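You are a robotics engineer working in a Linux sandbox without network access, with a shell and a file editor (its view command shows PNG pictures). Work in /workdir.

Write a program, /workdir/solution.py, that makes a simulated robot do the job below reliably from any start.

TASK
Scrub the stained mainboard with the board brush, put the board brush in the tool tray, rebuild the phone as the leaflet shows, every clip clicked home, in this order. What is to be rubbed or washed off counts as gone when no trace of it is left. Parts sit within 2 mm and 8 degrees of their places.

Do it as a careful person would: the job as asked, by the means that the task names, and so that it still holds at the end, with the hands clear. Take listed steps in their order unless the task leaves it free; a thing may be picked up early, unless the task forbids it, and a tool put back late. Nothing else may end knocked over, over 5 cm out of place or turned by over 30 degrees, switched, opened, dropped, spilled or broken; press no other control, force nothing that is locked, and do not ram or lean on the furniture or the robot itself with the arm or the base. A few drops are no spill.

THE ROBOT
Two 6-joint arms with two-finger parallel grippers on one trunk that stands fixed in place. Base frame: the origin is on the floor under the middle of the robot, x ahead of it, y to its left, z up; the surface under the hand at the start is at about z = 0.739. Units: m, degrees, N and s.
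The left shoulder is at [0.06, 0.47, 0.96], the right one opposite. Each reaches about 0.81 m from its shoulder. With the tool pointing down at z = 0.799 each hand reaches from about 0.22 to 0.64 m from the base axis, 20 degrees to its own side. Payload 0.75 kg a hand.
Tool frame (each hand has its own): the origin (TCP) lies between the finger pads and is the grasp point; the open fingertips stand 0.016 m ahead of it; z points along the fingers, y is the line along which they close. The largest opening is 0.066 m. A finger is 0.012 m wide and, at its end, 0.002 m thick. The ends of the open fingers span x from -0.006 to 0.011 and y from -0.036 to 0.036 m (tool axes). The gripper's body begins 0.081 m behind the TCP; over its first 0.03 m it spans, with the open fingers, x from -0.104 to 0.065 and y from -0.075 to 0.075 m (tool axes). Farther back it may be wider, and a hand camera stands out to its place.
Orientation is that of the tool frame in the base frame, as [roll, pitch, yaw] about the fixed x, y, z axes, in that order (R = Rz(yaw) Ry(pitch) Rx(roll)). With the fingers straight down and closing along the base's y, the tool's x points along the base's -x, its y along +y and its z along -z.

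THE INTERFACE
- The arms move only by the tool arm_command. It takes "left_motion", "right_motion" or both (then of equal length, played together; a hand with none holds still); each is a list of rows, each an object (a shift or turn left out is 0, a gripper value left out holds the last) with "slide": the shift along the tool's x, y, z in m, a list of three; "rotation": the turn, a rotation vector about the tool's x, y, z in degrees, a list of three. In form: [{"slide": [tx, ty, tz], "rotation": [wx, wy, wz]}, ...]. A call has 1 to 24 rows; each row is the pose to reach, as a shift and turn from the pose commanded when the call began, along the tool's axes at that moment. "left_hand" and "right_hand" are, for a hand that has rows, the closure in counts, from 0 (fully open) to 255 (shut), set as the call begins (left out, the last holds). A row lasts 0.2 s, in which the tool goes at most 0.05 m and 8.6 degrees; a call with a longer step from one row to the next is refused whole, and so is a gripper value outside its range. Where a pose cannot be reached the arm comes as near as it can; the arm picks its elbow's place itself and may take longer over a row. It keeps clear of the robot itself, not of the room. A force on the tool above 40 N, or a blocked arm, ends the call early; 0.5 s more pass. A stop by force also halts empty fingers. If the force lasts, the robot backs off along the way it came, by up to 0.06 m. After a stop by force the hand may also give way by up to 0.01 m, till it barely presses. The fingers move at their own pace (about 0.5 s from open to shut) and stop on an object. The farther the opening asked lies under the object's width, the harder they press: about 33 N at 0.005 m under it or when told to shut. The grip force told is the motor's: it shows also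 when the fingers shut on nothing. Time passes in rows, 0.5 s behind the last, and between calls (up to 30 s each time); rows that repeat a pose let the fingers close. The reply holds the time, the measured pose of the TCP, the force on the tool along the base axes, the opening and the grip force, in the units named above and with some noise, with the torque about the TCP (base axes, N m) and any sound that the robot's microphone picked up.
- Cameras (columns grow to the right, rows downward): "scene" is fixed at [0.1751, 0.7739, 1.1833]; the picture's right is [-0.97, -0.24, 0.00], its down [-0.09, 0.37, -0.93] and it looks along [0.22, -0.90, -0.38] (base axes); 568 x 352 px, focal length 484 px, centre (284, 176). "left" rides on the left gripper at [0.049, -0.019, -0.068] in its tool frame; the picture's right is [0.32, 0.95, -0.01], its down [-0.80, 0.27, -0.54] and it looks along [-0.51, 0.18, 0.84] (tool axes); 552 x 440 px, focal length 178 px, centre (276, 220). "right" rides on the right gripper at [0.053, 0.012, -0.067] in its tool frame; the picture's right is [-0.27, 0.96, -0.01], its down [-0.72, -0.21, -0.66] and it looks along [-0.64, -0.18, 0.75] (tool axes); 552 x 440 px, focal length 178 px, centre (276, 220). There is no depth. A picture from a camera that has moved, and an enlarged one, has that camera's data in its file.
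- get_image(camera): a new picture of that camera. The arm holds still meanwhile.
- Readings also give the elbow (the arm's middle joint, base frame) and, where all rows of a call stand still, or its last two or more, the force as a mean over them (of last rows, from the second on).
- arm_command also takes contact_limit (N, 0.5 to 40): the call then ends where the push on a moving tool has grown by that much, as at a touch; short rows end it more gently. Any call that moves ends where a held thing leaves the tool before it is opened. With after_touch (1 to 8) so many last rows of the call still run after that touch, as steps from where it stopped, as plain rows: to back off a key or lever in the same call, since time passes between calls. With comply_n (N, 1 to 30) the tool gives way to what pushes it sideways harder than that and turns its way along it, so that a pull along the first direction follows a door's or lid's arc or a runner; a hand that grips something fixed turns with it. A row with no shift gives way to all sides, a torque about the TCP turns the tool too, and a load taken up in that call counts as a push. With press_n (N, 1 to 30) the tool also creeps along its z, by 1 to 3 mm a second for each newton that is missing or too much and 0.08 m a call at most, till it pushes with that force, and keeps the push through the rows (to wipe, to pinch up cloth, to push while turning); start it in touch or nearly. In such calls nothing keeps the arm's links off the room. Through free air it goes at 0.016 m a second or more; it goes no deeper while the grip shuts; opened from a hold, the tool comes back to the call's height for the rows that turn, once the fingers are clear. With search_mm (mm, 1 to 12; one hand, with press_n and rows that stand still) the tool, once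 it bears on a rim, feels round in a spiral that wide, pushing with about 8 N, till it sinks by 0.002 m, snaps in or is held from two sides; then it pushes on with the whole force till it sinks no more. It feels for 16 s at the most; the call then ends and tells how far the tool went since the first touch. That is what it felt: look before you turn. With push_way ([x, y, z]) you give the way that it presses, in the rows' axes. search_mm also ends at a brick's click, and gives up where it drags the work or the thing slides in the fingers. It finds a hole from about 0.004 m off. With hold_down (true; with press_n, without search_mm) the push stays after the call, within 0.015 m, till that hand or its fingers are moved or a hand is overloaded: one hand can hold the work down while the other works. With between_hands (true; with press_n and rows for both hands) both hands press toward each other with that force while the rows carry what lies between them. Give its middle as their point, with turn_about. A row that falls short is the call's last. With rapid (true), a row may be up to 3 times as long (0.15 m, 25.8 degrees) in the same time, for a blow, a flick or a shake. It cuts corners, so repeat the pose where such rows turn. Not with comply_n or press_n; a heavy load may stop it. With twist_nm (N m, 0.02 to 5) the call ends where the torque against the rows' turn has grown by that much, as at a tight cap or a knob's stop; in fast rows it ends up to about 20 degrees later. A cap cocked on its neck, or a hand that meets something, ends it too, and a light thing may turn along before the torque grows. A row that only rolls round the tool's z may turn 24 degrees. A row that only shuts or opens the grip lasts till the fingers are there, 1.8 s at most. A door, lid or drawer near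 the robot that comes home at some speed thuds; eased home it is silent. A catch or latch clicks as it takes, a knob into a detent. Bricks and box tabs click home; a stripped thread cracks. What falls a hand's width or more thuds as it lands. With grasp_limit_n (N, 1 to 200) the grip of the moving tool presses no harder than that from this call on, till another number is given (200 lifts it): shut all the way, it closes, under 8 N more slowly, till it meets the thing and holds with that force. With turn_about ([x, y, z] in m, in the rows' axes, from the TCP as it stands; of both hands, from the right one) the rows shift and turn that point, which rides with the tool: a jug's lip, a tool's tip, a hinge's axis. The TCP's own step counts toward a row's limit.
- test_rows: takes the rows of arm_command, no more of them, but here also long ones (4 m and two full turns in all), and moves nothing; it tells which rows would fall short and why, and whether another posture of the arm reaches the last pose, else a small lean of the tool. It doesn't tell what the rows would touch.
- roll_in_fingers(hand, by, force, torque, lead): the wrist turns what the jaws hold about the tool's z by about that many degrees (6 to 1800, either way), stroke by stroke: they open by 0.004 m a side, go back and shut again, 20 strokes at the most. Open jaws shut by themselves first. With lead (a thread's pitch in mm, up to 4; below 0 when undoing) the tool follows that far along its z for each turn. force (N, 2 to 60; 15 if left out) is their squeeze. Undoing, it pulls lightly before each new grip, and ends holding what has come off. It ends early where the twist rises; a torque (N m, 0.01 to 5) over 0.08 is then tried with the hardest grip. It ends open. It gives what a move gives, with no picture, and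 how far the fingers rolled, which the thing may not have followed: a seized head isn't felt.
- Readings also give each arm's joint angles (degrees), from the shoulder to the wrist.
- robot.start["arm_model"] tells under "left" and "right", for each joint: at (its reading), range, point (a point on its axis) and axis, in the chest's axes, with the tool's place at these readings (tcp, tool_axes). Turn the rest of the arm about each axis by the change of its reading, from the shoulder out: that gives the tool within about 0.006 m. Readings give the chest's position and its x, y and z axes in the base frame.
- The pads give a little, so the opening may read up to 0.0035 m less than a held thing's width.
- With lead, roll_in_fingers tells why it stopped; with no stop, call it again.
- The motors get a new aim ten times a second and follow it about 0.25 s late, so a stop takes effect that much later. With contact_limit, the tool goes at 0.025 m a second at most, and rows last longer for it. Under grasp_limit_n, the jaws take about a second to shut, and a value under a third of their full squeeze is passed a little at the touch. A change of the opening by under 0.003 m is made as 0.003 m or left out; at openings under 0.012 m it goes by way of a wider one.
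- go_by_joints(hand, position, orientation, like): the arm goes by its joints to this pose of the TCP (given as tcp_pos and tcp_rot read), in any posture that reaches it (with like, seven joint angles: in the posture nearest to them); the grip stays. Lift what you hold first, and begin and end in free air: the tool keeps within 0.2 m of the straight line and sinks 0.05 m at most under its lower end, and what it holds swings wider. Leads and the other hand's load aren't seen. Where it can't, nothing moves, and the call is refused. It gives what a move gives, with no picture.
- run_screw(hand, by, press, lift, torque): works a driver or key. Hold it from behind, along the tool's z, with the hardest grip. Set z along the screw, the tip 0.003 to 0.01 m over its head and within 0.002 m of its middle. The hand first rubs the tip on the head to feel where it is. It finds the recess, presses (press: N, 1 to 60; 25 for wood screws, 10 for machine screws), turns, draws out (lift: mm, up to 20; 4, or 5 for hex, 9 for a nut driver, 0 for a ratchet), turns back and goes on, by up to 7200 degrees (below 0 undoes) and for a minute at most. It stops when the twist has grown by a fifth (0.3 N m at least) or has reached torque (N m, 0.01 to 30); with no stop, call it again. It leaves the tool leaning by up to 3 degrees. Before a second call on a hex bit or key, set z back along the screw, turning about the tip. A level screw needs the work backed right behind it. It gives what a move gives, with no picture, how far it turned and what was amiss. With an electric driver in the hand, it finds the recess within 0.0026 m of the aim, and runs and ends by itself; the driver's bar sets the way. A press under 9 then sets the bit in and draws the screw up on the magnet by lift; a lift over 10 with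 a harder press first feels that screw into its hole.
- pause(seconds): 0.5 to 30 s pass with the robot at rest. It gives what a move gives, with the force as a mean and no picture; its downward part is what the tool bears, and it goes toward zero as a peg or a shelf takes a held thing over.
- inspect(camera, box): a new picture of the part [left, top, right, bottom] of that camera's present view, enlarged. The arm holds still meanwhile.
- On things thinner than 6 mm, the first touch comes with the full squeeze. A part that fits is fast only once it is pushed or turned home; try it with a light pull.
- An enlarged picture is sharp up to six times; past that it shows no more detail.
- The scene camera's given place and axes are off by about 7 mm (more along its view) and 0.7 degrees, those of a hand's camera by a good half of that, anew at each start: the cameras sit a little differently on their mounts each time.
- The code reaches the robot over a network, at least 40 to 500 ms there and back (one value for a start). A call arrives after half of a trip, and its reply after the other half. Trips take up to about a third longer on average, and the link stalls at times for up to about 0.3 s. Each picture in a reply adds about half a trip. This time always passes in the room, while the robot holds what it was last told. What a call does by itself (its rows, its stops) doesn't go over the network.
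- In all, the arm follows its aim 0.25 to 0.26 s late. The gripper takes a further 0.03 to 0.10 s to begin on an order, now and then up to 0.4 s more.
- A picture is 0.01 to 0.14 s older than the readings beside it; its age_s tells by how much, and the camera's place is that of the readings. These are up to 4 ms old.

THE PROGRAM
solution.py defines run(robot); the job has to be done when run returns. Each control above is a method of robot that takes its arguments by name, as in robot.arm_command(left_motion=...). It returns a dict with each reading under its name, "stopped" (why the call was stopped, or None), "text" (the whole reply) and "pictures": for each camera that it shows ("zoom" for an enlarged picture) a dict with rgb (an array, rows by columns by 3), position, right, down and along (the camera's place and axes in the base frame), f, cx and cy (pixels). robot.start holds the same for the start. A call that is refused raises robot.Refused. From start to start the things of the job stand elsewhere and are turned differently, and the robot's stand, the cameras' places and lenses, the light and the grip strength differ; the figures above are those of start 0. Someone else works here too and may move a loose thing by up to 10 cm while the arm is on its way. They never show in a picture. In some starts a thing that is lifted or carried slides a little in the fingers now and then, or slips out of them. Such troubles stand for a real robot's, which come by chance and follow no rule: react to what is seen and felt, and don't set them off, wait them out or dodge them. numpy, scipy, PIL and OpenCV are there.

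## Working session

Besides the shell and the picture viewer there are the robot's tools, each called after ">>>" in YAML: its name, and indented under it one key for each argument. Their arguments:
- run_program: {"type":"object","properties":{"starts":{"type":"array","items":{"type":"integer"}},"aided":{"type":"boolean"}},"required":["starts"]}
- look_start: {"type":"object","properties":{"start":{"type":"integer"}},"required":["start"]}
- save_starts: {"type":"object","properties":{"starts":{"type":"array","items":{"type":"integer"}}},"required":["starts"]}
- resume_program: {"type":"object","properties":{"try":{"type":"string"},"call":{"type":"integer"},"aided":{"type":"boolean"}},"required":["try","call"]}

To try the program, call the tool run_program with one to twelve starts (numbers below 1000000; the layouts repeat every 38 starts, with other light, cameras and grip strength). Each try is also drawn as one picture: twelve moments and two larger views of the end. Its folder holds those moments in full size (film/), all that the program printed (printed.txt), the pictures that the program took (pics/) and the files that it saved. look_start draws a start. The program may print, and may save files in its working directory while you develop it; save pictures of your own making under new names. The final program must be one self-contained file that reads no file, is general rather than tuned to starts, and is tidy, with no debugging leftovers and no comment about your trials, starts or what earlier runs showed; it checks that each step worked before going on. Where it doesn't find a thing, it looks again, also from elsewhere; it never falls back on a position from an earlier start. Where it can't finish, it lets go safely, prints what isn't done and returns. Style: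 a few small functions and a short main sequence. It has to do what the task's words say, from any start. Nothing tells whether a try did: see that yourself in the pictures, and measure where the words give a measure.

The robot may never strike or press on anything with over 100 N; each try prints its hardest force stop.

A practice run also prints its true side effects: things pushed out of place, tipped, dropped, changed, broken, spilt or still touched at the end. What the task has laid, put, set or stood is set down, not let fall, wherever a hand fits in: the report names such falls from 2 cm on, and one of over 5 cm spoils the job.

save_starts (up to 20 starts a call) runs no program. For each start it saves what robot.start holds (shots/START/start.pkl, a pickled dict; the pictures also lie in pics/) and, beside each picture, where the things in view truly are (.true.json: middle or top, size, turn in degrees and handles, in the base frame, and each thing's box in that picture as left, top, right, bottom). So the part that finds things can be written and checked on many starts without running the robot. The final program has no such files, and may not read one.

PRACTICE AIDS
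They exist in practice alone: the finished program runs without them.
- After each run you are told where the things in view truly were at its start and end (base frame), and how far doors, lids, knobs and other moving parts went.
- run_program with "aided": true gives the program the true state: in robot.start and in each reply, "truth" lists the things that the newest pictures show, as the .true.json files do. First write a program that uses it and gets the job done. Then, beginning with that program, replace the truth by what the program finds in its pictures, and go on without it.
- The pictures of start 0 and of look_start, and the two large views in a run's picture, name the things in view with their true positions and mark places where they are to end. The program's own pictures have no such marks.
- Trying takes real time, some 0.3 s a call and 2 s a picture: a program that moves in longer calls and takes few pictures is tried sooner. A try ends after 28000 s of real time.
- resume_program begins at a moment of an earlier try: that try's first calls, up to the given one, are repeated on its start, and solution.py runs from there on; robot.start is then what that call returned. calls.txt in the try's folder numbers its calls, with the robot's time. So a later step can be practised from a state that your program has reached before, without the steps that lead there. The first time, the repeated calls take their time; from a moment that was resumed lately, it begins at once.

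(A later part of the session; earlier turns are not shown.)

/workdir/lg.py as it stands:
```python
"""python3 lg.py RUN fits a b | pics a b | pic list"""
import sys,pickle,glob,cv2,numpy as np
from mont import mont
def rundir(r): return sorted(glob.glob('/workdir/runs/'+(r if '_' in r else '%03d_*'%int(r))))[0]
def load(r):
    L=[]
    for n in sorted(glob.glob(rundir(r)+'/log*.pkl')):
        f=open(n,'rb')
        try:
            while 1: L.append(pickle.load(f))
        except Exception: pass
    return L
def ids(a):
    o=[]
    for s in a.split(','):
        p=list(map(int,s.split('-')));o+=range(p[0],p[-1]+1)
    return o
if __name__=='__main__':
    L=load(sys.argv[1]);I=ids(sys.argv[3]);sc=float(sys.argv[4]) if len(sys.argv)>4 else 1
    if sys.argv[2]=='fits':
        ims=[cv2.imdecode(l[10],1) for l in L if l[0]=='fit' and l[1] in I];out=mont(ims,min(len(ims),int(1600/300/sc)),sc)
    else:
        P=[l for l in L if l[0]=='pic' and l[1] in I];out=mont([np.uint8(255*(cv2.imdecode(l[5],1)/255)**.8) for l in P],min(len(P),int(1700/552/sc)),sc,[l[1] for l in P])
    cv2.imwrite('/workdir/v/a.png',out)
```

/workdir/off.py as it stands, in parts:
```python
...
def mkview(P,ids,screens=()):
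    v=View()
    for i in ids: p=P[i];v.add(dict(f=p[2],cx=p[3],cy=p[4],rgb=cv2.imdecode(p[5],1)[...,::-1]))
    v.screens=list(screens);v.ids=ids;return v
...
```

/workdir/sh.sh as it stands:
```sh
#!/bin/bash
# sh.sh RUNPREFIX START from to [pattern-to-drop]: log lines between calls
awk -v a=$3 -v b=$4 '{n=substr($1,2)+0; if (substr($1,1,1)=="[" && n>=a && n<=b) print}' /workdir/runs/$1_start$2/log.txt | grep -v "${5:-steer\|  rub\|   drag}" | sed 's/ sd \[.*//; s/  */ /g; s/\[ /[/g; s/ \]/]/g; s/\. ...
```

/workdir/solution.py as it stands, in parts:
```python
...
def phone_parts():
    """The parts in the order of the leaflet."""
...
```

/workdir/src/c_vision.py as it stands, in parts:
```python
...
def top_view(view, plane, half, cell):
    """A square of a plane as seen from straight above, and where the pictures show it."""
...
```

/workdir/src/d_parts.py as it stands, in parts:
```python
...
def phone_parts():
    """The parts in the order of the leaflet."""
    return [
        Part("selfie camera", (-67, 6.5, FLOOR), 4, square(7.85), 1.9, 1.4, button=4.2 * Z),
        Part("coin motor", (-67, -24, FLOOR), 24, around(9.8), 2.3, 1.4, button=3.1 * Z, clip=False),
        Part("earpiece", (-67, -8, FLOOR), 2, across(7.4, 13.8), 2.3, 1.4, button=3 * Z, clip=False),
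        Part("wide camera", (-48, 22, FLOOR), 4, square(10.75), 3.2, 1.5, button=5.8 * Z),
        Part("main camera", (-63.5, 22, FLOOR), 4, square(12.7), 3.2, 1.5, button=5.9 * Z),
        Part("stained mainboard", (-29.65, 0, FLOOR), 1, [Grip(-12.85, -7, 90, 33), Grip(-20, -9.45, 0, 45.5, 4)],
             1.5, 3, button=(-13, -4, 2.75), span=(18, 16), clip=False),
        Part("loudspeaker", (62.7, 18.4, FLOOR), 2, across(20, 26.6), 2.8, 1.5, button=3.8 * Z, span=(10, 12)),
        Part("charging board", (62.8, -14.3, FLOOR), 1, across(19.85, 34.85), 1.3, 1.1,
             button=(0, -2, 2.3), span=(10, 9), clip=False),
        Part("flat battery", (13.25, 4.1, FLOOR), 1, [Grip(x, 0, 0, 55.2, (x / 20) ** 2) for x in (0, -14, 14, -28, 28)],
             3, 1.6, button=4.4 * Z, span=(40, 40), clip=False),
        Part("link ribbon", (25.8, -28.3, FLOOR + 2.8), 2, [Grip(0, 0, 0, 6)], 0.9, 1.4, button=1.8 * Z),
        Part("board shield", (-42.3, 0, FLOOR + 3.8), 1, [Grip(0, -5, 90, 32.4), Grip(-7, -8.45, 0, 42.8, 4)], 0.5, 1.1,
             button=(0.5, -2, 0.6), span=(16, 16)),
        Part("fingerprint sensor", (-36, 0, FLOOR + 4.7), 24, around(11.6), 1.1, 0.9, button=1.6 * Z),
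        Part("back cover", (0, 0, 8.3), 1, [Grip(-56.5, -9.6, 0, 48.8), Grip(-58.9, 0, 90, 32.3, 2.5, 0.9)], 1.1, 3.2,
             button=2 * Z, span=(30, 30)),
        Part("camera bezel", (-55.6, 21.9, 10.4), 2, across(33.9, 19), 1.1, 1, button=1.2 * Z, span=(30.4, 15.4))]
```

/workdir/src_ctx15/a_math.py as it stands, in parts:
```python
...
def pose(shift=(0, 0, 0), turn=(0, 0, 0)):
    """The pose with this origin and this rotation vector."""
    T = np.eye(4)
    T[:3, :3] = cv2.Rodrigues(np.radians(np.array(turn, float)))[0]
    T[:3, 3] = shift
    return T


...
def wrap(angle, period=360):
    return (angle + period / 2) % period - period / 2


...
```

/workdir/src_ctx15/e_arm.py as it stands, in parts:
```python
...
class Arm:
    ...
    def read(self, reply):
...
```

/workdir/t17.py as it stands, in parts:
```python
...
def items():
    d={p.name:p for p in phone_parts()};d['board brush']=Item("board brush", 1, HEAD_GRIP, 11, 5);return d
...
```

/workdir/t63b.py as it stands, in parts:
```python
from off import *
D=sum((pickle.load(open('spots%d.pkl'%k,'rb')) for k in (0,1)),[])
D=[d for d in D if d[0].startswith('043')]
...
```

```bash
cd /workdir; cat > t69.py <<'E'
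import re,glob,sys,numpy as np
name=sys.argv[1];R=[]
for d in sorted(glob.glob('runs/03[5-9]_*')+glob.glob('runs/04*')):
    L=open(d+'/log.txt').read().split('\n');z=t=lean=None
    for k,l in enumerate(L):
        if 'INSPECT' in l and name in l and float(re.search(r'score (\S+)',l)[1])>.8:
            m=re.search(r'like \S+ \[(.*?)\].*true \[(.*?)\] (\S+)',l)
            if m:
                p=np.array(m[1].split(),float)
                if np.hypot(*(p[:2]-np.array(m[2].split(),float)))<15: z,t=p[2],float(m[3])
        if '] plan' in l: lean=float(re.search(r'(direct|STOP) \[(.*?)\]',l)[2].split()[1])
        if '] before' in l: x=np.array(re.search(r'before \[(.*?)\]',l)[1].split(),float);low=float(re.search(r'low (\S+)',l)[1])
        if 'SHUT' in l and name in l and z is not None:
            res='ok'
            for n in L[k+1:]:
                if 'TROUBLE' in n: res='MISS' if 'missed' in n else 'DROP%d'%(int(n[1:].split()[0])-int(l[1:].split()[0])) if 'left the' in n else 'other';break
                if 'MISFIT' in n or 'INSPECT' in n: break
            R.append(('table' if z<8 else 'post' if z<18 else 'phone',abs(lean),'%d:x%.1f,y%.1f,z%.1f%s %s'%(lean,x[0],x[1],low,'U'*(t>45),res)))
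for w in sys.argv[2:]: print(w,' | '.join(r[2] for r in sorted(R) if r[0]==w))
E
python3 t69.py fingerprint table post; python3 t69.py shield table post
```

```text
Traceback (most recent call last):
  File "/workdir/t69.py", line 12, in <module>
    if '] before' in l: x=np.array(re.search(r'before \[(.*?)\]',l)[1].split(),float);low=float(re.search(r'low (\S+)',l)[1])
                                                                                                ~~~~~~~~~~~~~~~~~~~~~~~~~^^^
TypeError: 'NoneType' object is not subscriptable
Traceback (most recent call last):
  File "/workdir/t69.py", line 12, in <module>
    if '] before' in l: x=np.array(re.search(r'before \[(.*?)\]',l)[1].split(),float);low=float(re.search(r'low (\S+)',l)[1])
                                                                                                ~~~~~~~~~~~~~~~~~~~~~~~~~^^^
TypeError: 'NoneType' object is not subscriptable
```

```bash
cd /workdir; sed -i "s/if '\] before' in l:/if '] before' in l and ' low ' in l:/; s/z=t=lean=None/z=t=lean=x=None/; s/and z is not None:/and z is not None and x is not None:/" t69.py; python3 t69.py fingerprint table post; python3 t69.py shield table post
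```

```text
table 0:x-0.2,y-0.4,z0.2 ok | 0:x-0.8,y0.2,z0.0 ok | -5:x0.5,y1.7,z3.9U ok | 25:x-0.1,y1.9,z0.3 ok | 25:x-0.9,y3.1,z0.1 DROP6 | 30:x0.0,y-0.4,z0.0 ok | -35:x-0.6,y-0.1,z0.1 DROP2 | -35:x-1.0,y1.7,z-0.1 DROP2 | -35:x0.0,y0.7,z0.2 ok | -35:x0.2,y0.3,z-0.0U MISS | -35:x0.3,y-1.0,z0.1 ok | -35:x0.7,y-1.4,z-0.1U ok | 35:x-2.1,y1.5,z1.5 MISS | -40:x-0.0,y-0.2,z-0.2U MISS | -40:x0.1,y0.6,z-0.2U MISS | -40:x0.2,y-0.5,z-0.2U MISS | -40:x0.4,y0.6,z-0.1U MISS | 40:x0.2,y-3.0,z0.1 DROP2 | 45:x1.3,y-0.9,z-0.2 MISS
post 0:x-0.1,y0.3,z0.1 ok | 0:x0.1,y-0.0,z0.4 ok | 5:x-0.0,y0.3,z0.3 DROP2 | 5:x-0.2,y-0.6,z-0.1 ok | 5:x-0.2,y0.2,z0.1 MISS | 5:x0.2,y0.4,z-0.0 ok | 10:x-0.5,y-0.4,z0.2 DROP2 | 10:x0.0,y-0.6,z0.3 ok | 10:x0.5,y0.0,z-0.1 ok | 15:x0.0,y-0.3,z0.1 ok | 15:x0.1,y-0.2,z0.4 DROP2 | 15:x0.7,y1.1,z-0.2 DROP2 | 15:x0.8,y0.1,z-0.1 ok | 20:x-0.3,y-0.0,z0.2 ok | 20:x-0.4,y-0.1,z0.2 ok | 20:x-0.4,y0.2,z-0.1 ok | 20:x0.0,y0.9,z-0.0 ok | 20:x0.5,y0.2,z0.1 DROP3 | 20:x0.8,y0.1,z0.1 ok | -25:x-0.0,y-1.8,z2.7U ok | 25:x-0.5,y-0.1,z0.3 ok | 25:x0.3,y-0.1,z0.2 ok | 25:x0.3,y0.3,z-0.0 DROP2 | 25:x0.4,y0.3,z-0.2 ok | 25:x0.9,y-0.4,z-0.1 ok | -30:x-0.5,y0.6,z-0.1 ok | 30:x-0.6,y-0.6,z0.3 ok | 30:x0.7,y-0.1,z-0.2 MISS | 30:x0.8,y-0.5,z-0.1 ok | 30:x3.0,y0.2,z0.4 MISS | 35:x-0.1,y-0.2,z0.1 DROP2 | 35:x-0.1,y-0.3,z0.0 ok | 35:x-0.3,y-1.3,z0.0 ok | 35:x-0.5,y-0.2,z0.1 ok | 35:x0.1,y0.4,z0.0 ok | 35:x0.2,y-0.9,z0.2 MISS | 35:x0.4,y-0.2,z-0.2 MISS | 35:x0.8,y0.5,z-0.1 DROP2 | 40:x0.6,y0.0,z0.1 MISS | 45:x0.1,y-0.2,z0.2 DROP2
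table 0:x-0.2,y0.6,z-0.8 DROP3 | 0:x-0.7,y0.3,z-0.0 DROP4 | 0:x-0.8,y1.7,z-0.1 ok | 0:x-1.3,y-0.7,z-0.2 DROP2 | 0:x-1.7,y-0.3,z-0.1 ok | 0:x-2.0,y4.2,z-0.1 ok | 0:x0.2,y-0.1,z-0.0 ok | 0:x0.2,y0.3,z-0.1 ok | 0:x0.5,y0.4,z0.1 ok | 0:x0.6,y-4.3,z0.1 ok | 0:x0.6,y0.5,z-0.1 DROP3 | 0:x0.8,y0.2,z-0.1 ok | 0:x1.0,y1.1,z0.1 DROP2 | 0:x1.4,y0.6,z-0.1 ok | -5:x0.3,y-1.0,z0.2 DROP2 | 5:x-0.3,y-0.9,z0.1 ok | 5:x0.1,y-2.0,z0.3 ok | 5:x0.8,y-1.4,z0.2 ok | 5:x1.4,y-1.0,z-0.0 ok | -10:x-0.0,y-0.2,z-0.1 ok | -10:x-0.6,y-1.6,z0.2 ok | 10:x0.7,y0.2,z0.0 ok | -15:x0.6,y-2.6,z0.1 DROP2 | 15:x-0.6,y0.5,z0.1 MISS | 15:x-1.0,y-0.2,z0.1 DROP2 | 15:x1.0,y0.3,z0.3 DROP2 | 15:x1.5,y-0.2,z0.1 DROP3 | -20:x-0.7,y-0.5,z0.0 DROP6 | -20:x-1.2,y-0.6,z-0.1 ok | -20:x-1.4,y-1.4,z-0.1 DROP5 | 20:x-0.3,y-0.9,z-0.1 ok | 20:x-0.5,y-0.1,z0.1 ok | 20:x-0.6,y-0.0,z0.0 DROP2 | 20:x-0.6,y0.0,z0.2 MISS | 20:x-1.7,y0.1,z-0.1 MISS | 20:x0.2,y-0.6,z0.0 ok | 20:x1.3,y-0.8,z0.1 ok | 20:x1.3,y0.7,z0.0 DROP5 | -25:x-0.7,y-2.6,z0.0 ok | 25:x-0.1,y0.5,z0.1 ok | 25:x0.4,y-0.6,z0.1 other | 25:x0.8,y0.5,z0.1 other | 25:x1.0,y-1.0,z-0.0 ok | 30:x-0.8,y0.3,z0.1 DROP13 | -35:x-1.0,y3.1,z-0.0 ok | 35:x-0.1,y-1.0,z-0.1 DROP18 | 35:x0.0,y2.5,z0.2 other | 35:x0.2,y0.9,z-0.1 MISS | 35:x0.4,y2.5,z0.1 DROP2 | 35:x1.2,y2.7,z-0.1 other | 35:x3.2,y-1.1,z-0.1 ok | 40:x0.8,y0.3,z0.3 ok | 40:x1.5,y-1.5,z0.1 DROP2 | 45:x1.6,y-0.9,z-0.1 ok
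post 0:x-0.0,y-0.6,z-0.7 ok | 0:x-0.1,y-0.1,z-0.8 MISS | 0:x-0.6,y-1.0,z-0.3 MISS | 0:x-1.4,y0.4,z-0.7 ok | 0:x0.0,y-0.0,z-0.8 ok | 0:x0.4,y0.1,z-0.7 ok | 0:x0.5,y0.0,z-0.4 ok | 0:x1.2,y1.2,z1.9 MISS | 0:x1.3,y-0.4,z-0.6 ok | -5:x-0.3,y-0.6,z6.0 ok | -5:x0.4,y0.0,z-0.8 ok | 5:x-0.2,y0.3,z-0.2 ok | 5:x0.1,y-0.1,z-0.7 MISS | 5:x0.1,y-0.1,z-0.8 ok | 5:x0.1,y0.0,z-0.7 ok | 5:x0.2,y0.5,z-0.4 ok | 5:x0.2,y0.5,z-0.7 ok | 5:x0.3,y0.1,z-0.6 ok | 5:x0.4,y0.4,z-0.5 ok | 10:x-0.7,y-0.4,z-0.8 ok | 10:x0.8,y0.5,z-0.7 ok | 10:x2.5,y-0.7,z0.1 MISS | -15:x0.3,y0.2,z-0.2 ok | 15:x-0.6,y-0.3,z-0.8 ok | 15:x-0.6,y0.1,z-0.8 DROP11 | 15:x0.1,y0.2,z-0.6 ok | 15:x0.3,y-0.4,z-0.4 ok | 15:x0.6,y-0.4,z-0.6 other | -20:x-1.7,y0.4,z-0.5 ok | -20:x0.0,y1.2,z-0.5 other | -20:x0.5,y-0.0,z-0.5 ok | -20:x1.1,y-0.2,z-0.5 ok | -25:x0.8,y0.3,z-0.6 ok | 25:x0.1,y0.6,z-0.4 ok | -30:x-0.1,y0.2,z-0.4 ok
```

```bash
cd /workdir; python3 - <<'E'
import json,glob,numpy as np
for k in range(0,14):
    T={}
    for f in glob.glob('/workdir/shots/%d/pics/*.true.json'%k):
        j=json.load(open(f));j=j if isinstance(j,list) else j.get('things',j)
        for t in j: T[t['name']]=t
    tr=[t for n,t in T.items() if 'tray' in n and 'tool' not in n]
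    if k==0: print([(t['name'],t['size']) for t in tr])
    o=[]
    for n,t in sorted(T.items()):
        if 'tray' in n or 'centre' not in t: continue
        for i,r in enumerate(tr):
            a=np.radians(r['yaw']);d=(np.array(t['centre'][:2])-(r.get('centre') or r['top'])[:2])@[[np.cos(a),-np.sin(a)],[np.sin(a),np.cos(a)]]
            if (abs(d)<np.array(r['size'][:2])/2).all(): o.append('%s%s:%d'%(n.split()[-1][:4] if 'camera' not in n[-6:] else n[:4],r['name'][0],(t['yaw']-r['yaw']+90)%180-90))
    print(k,*o)
E
```

```text
[]
0
1 boars:24 senss:0 louds:-17 mains:0
2 boars:-12 senss:0 louds:-13 mains:0
3 boars:-26 senss:-2 louds:-16 mains:0
4 boars:-17 senss:0 louds:-20 mains:67 mains:0 wides:89
5
6
7
8
9 boars:-9 earps:-5 senss:0 louds:-12 mains:-35 mains:-1 wides:-71
10 boars:-7 louds:17 mains:0
11
12 boars:12 louds:-10 mains:0 wides:2
13 boars:12 motos:2 earps:-5 senss:-8 louds:-29 mains:0
```

```bash
cd /workdir; cat > t70.py <<'E'
from off import *
D=sum((pickle.load(open('spots%d.pkl'%k,'rb')) for k in (0,1)),[])
for r,truth,_ in sorted(D,key=first):
    if r.startswith('043'):
        tr=[t for n,t in truth.items() if 'tray' in n and 'tool' not in n]
        o=[]
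        for n in ('flat battery','link ribbon','board shield','back cover','camera bezel','selfie camera','earpiece'):
            t=truth[n];k=min(tr,key=lambda q:norm(np.subtract(q['centre'][:2],t['centre'][:2])))
            o.append('%s %d'%(n.split()[-1],wrap(t['yaw']-k['yaw'],90)))
        print(r,*o,len(tr))
r='043_start160';L=lg.load(r);P={l[1]:l for l in L if l[0]=='pic'}
for l in L:
    if l[0]=='watch': print(l[1],l[2])
E
timeout 100 python3 t70.py; ls runs/043*/change*.png | tr '\n' ' ' | sed 's/runs.043_start//g' | cut -c1-900
```

```text
043_start154 battery -20 ribbon 0 shield 5 cover -14 bezel -5 camera 0 earpiece -13 2
043_start158 battery 6 ribbon 0 shield 29 cover -6 bezel -22 camera 0 earpiece 0 2
043_start159 battery 1 ribbon 0 shield 4 cover -16 bezel 4 camera -22 earpiece 0 2
043_start160 battery 16 ribbon 0 shield 4 cover 2 bezel 15 camera 7 earpiece 0 2
043_start161 battery -4 ribbon -2 shield 19 cover -15 bezel -8 camera 11 earpiece -5 2
043_start164 battery -10 ribbon 0 shield -11 cover -12 bezel -30 camera 0 earpiece 0 2
043_start167 battery 11 ribbon 0 shield -3 cover -12 bezel -4 camera 0 earpiece -22 2
043_start168 battery -1 ribbon 0 shield -24 cover -9 bezel -14 camera 0 earpiece 0 2
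043_start171 battery -27 ribbon 0 shield 9 cover -12 bezel -11 camera 7 earpiece 0 2
043_start178 battery -4 ribbon 0 shield 21 cover -10 bezel 7 camera -6 earpiece 0 2
043_start180 battery -3 ribbon 0 shield 21 cover -8 bezel -6 camera 11 earpiece -1 2
043_start181 battery -4 ribbon -1 shield 17 cover 3 bezel 12 camera 8 earpiece 0 2
1015 wide camera
158/change748.png 159/change2430.png 159/change2508.png 159/change2748.png 160/change1015.png 164/change783.png 164/change840.png 167/change1640.png 167/change2125.png 168/change2576.png 168/change2624.png 171/change623.png 171/change709.png 171/change836.png 171/change999.png 178/change2066.png 181/change2758.png 
```

```bash
cd /workdir; cat > t71.py <<'E'
from off import *
r='043_start164';L=lg.load(r);P={l[1]:l for l in L if l[0]=='pic'};F=[l for l in L if l[0]=='fit' and l[13]=='inspect']
def pick(n): return [l for l in F if l[2]==n and l[8]>1.2]
sh=pick('board shield')[0];bz=pick('camera bezel')[0];out=[]
def top(l,c,k=0,h=45):
    im,_=top_view(mkview(P,l[3][k],l[4][k]),inv(l[5][k])@pose(c),h,h/150);return np.uint8((im[::-1,:,::-1]-12).clip(0,255))
out=[top(sh,sh[7][:3,3]),top(bz,bz[7][:3,3])]
r='043_start167';L=lg.load(r);P={l[1]:l for l in L if l[0]=='pic'}
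w=[l for l in L if l[0]=='watch' and 'shield' in l[2]][0]
sh=[l for l in L if l[0]=='fit' and l[13]=='inspect' and l[2]=='board shield' and l[8]>1.2][0]
for ids,s,e in w[3]:
    im,_=top_view(mkview(P,ids,s),inv(e)@pose(sh[7][:3,3]),60,.4);out.append(np.uint8((im[::-1,:,::-1]-12).clip(0,255)))
cv2.imwrite('v/a.png',np.hstack(out))
E
timeout 100 python3 t71.py
```

```text
(no output)
```

View /workdir/v/a.png

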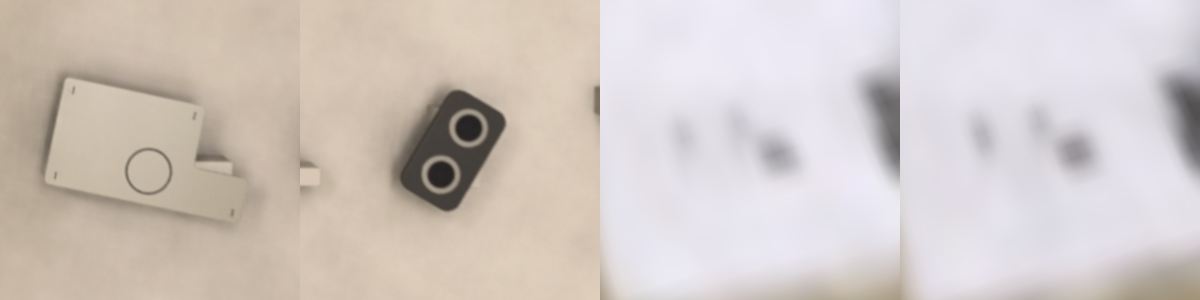

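```bash
cd /workdir; cat > t71.py <<'E'
from off import *
out=[]
def top(l,c,k=0,h=15):
    im,_=top_view(mkview(P,l[3][k],l[4][k]),inv(l[5][k])@pose(c),h,h/150);im=np.uint8(((im[::-1,:,::-1]-np.median(im))*3+150).clip(0,255)).copy();im[150,::10]=im[::10,150]=(0,0,255);return im
for r,n in (('171','coin motor'),('164','selfie camera'),('158','earpiece'),('178','fingerprint sensor')):
    L=lg.load('043_start'+r);P={l[1]:l for l in L if l[0]=='pic'};F=[l for l in L if l[0]=='fit' and l[13]=='inspect' and l[2]==n]
    k=[k for k,l in enumerate(F) if l[8]>1.2 and l[5][0][2,3]<950 and norm(l[7][:2,3]-np.array(l[14]['centre'][:2])*1000)<15][0];c=F[k][7][:3,3]
    G=[l for l in F[k+2:] if norm((l[6]-c)[:2])<25 and l[5][0][2,3]<950]
    print(n,len(G))
    if G: out+=[top(G[0],c)]
cv2.imwrite('v/a.png',np.hstack(out))
E
timeout 100 python3 t71.py
```

```text
coin motor 28
selfie camera 0
earpiece 0
fingerprint sensor 6
```

View /workdir/v/a.png

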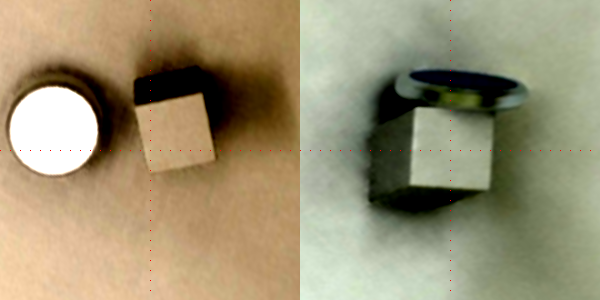

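```bash
cd /workdir; W=135 ./sh.sh 043 168 2150 2400 "fit \|steer\|  load\|drag\|INSPECT\|plan\|FEEL\|before\|SHUT\|rose" | sed 's/board shield//'; W=135 ./sh.sh 043 168 2660 3190 "fit \|steer\|  load\|drag\|INSPECT\|plan\|FEEL\|before\|SHUT\|rose" | sed 's/fingerprint sensor//'
```

```text
[2158] touch left [0.56 -0.33 1.04] height 1.00
[2174] MISFIT 344  q 0.36 c 0.00 [-2.4 -0.5 -0.3 0.4 -0.3 -0.2] [-27.5 -0.2 6 -5.] tilt 3
[2191] touch left [-0.38 -0.77 0.18] height 0.13
[2207] MISFIT 350  q 0.34 c 0.00 [-1.8 -0.9 -0.4 0.5 -0.2 0.7] [-26.3 -1 6 -5.] tilt 3
[2221] touch left [0.73 -1.25 0.42] height 0.35
[2237] MISFIT 356  q 0.35 c 0.00 [-1.8 -0.9 -0.2 0.6 -0.3 0.7] [-26.3 -1 6 -5.] tilt 3
[2252] touch left [0.73 -0.96 0.59] height 0.60
[2267] MISFIT 362  q 0.36 c 0.00 [-1.6 -0.7 0.1 1.3 0.2 0.5] [-26.3 -1 6 -5.] tilt 3
[2287] touch left [-0.64 -0.05 0.53] height 0.56
[2303] MISFIT 368  q 0.36 c 0.00 [0.5 -0.4 -1.8 1.1 1.4 0.] [-26.3 -1 6 -5.] tilt 3
[2316] touch left [1.26 -0.99 1.3] height 1.14
[2321] press [-40 25 1.] [0.89 -0.88 -1.46] 7:-0.7/12 12:-1.0/17 17:-1.2/24 22:-1.2/25 27:-1.5/31
[2335] MISFIT 374  q 0.35 c 0.00 [-0.2 1.5 -2.8 1.4 -2.6 -0.] [-27.6 0.7 6 -5.] tilt 3
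[2359] touch left [0.25 1.01 0.81] height 0.68
[2374] MISFIT 380  q 0.35 c 0.00 [-1 0 -3.4 2.2 -0.8 -0.2] [-29.6 0.4 6 -5.] tilt 3
[2390] touch left [1.5 -1.05 0.88] height 0.83
[2395] press [-41 25 -0.] [1.04 -0.21 -1.81] 7:-0.8/11 12:-1.1/16 17:-1.3/22 22:-1.7/28 27:-1.8/32
[2397] TROUBLE the  does not go home
[2675] hover [0.17 -0.65 4.28 -0.38 -0.29 -0.07] [-7.2 6.4 -2.1]
[2689] MISFIT 432  q 0.76 c 0.00 [0.2 0.1 -1.1 -0.7 0.1 -1.2] [-35.7 0.2 6 94.] tilt 0
[2734] touch left [0.13 0.18 -1.5] height -1.65
[2747] MISFIT 438  q 0.72 c 0.00 [-0.4 -0.5 -1.1 -1.5 2.4 20.3] [-36.5 -1 6 94.] tilt 0
[2786] touch left [-0.79 -0.12 -1.7] height -1.85
[2799] MISFIT 444  q 0.76 c 0.00 [0.5 0.6 -1.2 -0.6 0.1 4.3] [-35.7 0.2 6 94.] tilt 0
[2799] TROUBLE the  is not at its seat
[2863] hover [0.2 0.31 3.24 0.26 -0.53 -0.39] [7.5 8.1 -3.1]
[2877] MISFIT 461  q 0.71 c 0.00 [-2.7 2 -1.2 -0.1 -0.1 20.9] [-39 1.6 6 87.] tilt 0
[2890] TEXT ['stopped in row 1 (left hand): the held thing left the tool; the commanded pose is now the measured one']
[2957] touch left [-0.96 0.21 -0.74] height -0.52
[2971] MISFIT 467  q 0.31 c 0.28 [4.9 -4.9 -2.5 -1.4 -1.6 22.7] [-29.5 15.7 6 58.] tilt 8
[2971] TROUBLE the  is not at its seat
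[3034] TROUBLE the fingers missed the 
[3115] hover [0.09 -0.16 2.83 0.1 0.25 -0.06] [7.9 10 -1.5]
[3129] MISFIT 491  q 0.72 c 0.00 [-0.1 0.3 -1.6 -0.3 0.2 1.8] [-36.7 0 6 25.] tilt 0
[3174] touch left [-0.34 0.41 -2.35] height -2.42
[3187] MISFIT 497  q 0.77 c 0.00 [3.3 5.2 -1.4 -0.5 -0 21.5] [-32.5 4.9 6 22.] tilt 0
[3187] TROUBLE the  does not go home
```

```bash
cd /workdir; W=135 ./sh.sh 043 168 2080 2150 "steer\|drag\|plan\|FEEL\|before\|phone" | sed 's/board shield//'; python3 - <<'E'
import re,glob,numpy as np,collections
import solution as S
seat={p.name:p.seats[0][:2,3] for p in S.phone_parts()};Q=collections.defaultdict(lambda:([],[]))
for d in glob.glob('/workdir/runs/04[013]*'):
    for m in re.finditer(r'MISFIT \d+ (.*) q (\S+) .*?\[(.*?)\] \[(.*?)\]',open(d+'/log.txt').read()):
        e,t=np.array(m[3].split(),float),np.array(m[4].split(),float)
        Q[m[1]][int(np.hypot(*(e[:2]+seat[m[1]]-t[:2]))>3)].append(float(m[2]))
for n,(a,b) in Q.items(): print(n[:10],len(a),sorted(a)[:7],'false',len(b),sorted(b)[-9:])
E
```

```text
[2080] SHUT  42.2 of 42.8
[2081] fit 325 l  held q 0.55 s 0.8 [-0.3 0.01 0.06 -0.04 0.61 0.41]
[2082] rose 17.5
[2084] load 0.83 0.84
[2084] fit 326 l  held q 0.83 s 5.0 [-1.41 -0.15 0.3 -0.05 -1.63 -0.24]
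[2093] TEXT ['stopped in row 5 (left hand): the held thing left the tool; the commanded pose is now the measured one']
[2093] TROUBLE stopped in row 5 (left hand): the held thing left the tool; the commanded pose is now the measured one
[2108] MISFIT 332  q 0.34 c 0.00 [-2.5 -1.2 2.1 0.4 -0 -0.8] [-28.1 -2.4 6 -5.] tilt 5
[2124] touch left [0.99 0.18 0.66] height 0.58
[2141] MISFIT 338  q 0.35 c 0.00 [1 0.1 -0.7 -2.7 2.8 -0.3] [-27.3 -1.2 6 -5.] tilt 3
selfie cam 45 [0.43, 0.43, 0.43, 0.44, 0.45, 0.45, 0.45] false 12 [0.42, 0.43, 0.44, 0.45, 0.45, 0.45, 0.45, 0.46, 0.46]
coin motor 23 [0.46, 0.46, 0.47, 0.48, 0.49, 0.49, 0.49] false 0 []
earpiece 30 [0.57, 0.61, 0.63, 0.63, 0.63, 0.63, 0.63] false 1 [0.52]
wide camer 28 [0.57, 0.59, 0.6, 0.6, 0.6, 0.61, 0.62] false 3 [0.34, 0.38, 0.38]
main camer 26 [0.64, 0.64, 0.64, 0.65, 0.65, 0.66, 0.66] false 0 []
stained ma 31 [0.64, 0.65, 0.67, 0.67, 0.67, 0.67, 0.68] false 0 []
loudspeake 28 [0.72, 0.72, 0.73, 0.74, 0.74, 0.74, 0.75] false 2 [0.0, 0.78]
charging b 26 [0.43, 0.55, 0.6, 0.62, 0.63, 0.63, 0.63] false 2 [0.43, 0.5]
flat batte 30 [0.67, 0.77, 0.81, 0.82, 0.82, 0.83, 0.84] false 6 [0.53, 0.6, 0.61, 0.61, 0.63, 0.63]
link ribbo 44 [0.82, 0.83, 0.85, 0.86, 0.88, 0.89, 0.89] false 0 []
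board shie 66 [0.75, 0.75, 0.75, 0.75, 0.76, 0.76, 0.77] false 9 [0.34, 0.34, 0.35, 0.35, 0.35, 0.35, 0.36, 0.36, 0.36]
fingerprin 67 [0.52, 0.57, 0.57, 0.58, 0.6, 0.64, 0.64] false 1 [0.31]
back cover 53 [0.78, 0.78, 0.8, 0.81, 0.81, 0.82, 0.82] false 17 [0.82, 0.82, 0.82, 0.82, 0.83, 0.85, 0.85, 0.85, 0.86]
camera bez 185 [0.31, 0.32, 0.32, 0.36, 0.71, 0.71, 0.71] false 4 [0.3, 0.3, 0.3, 0.38]
```

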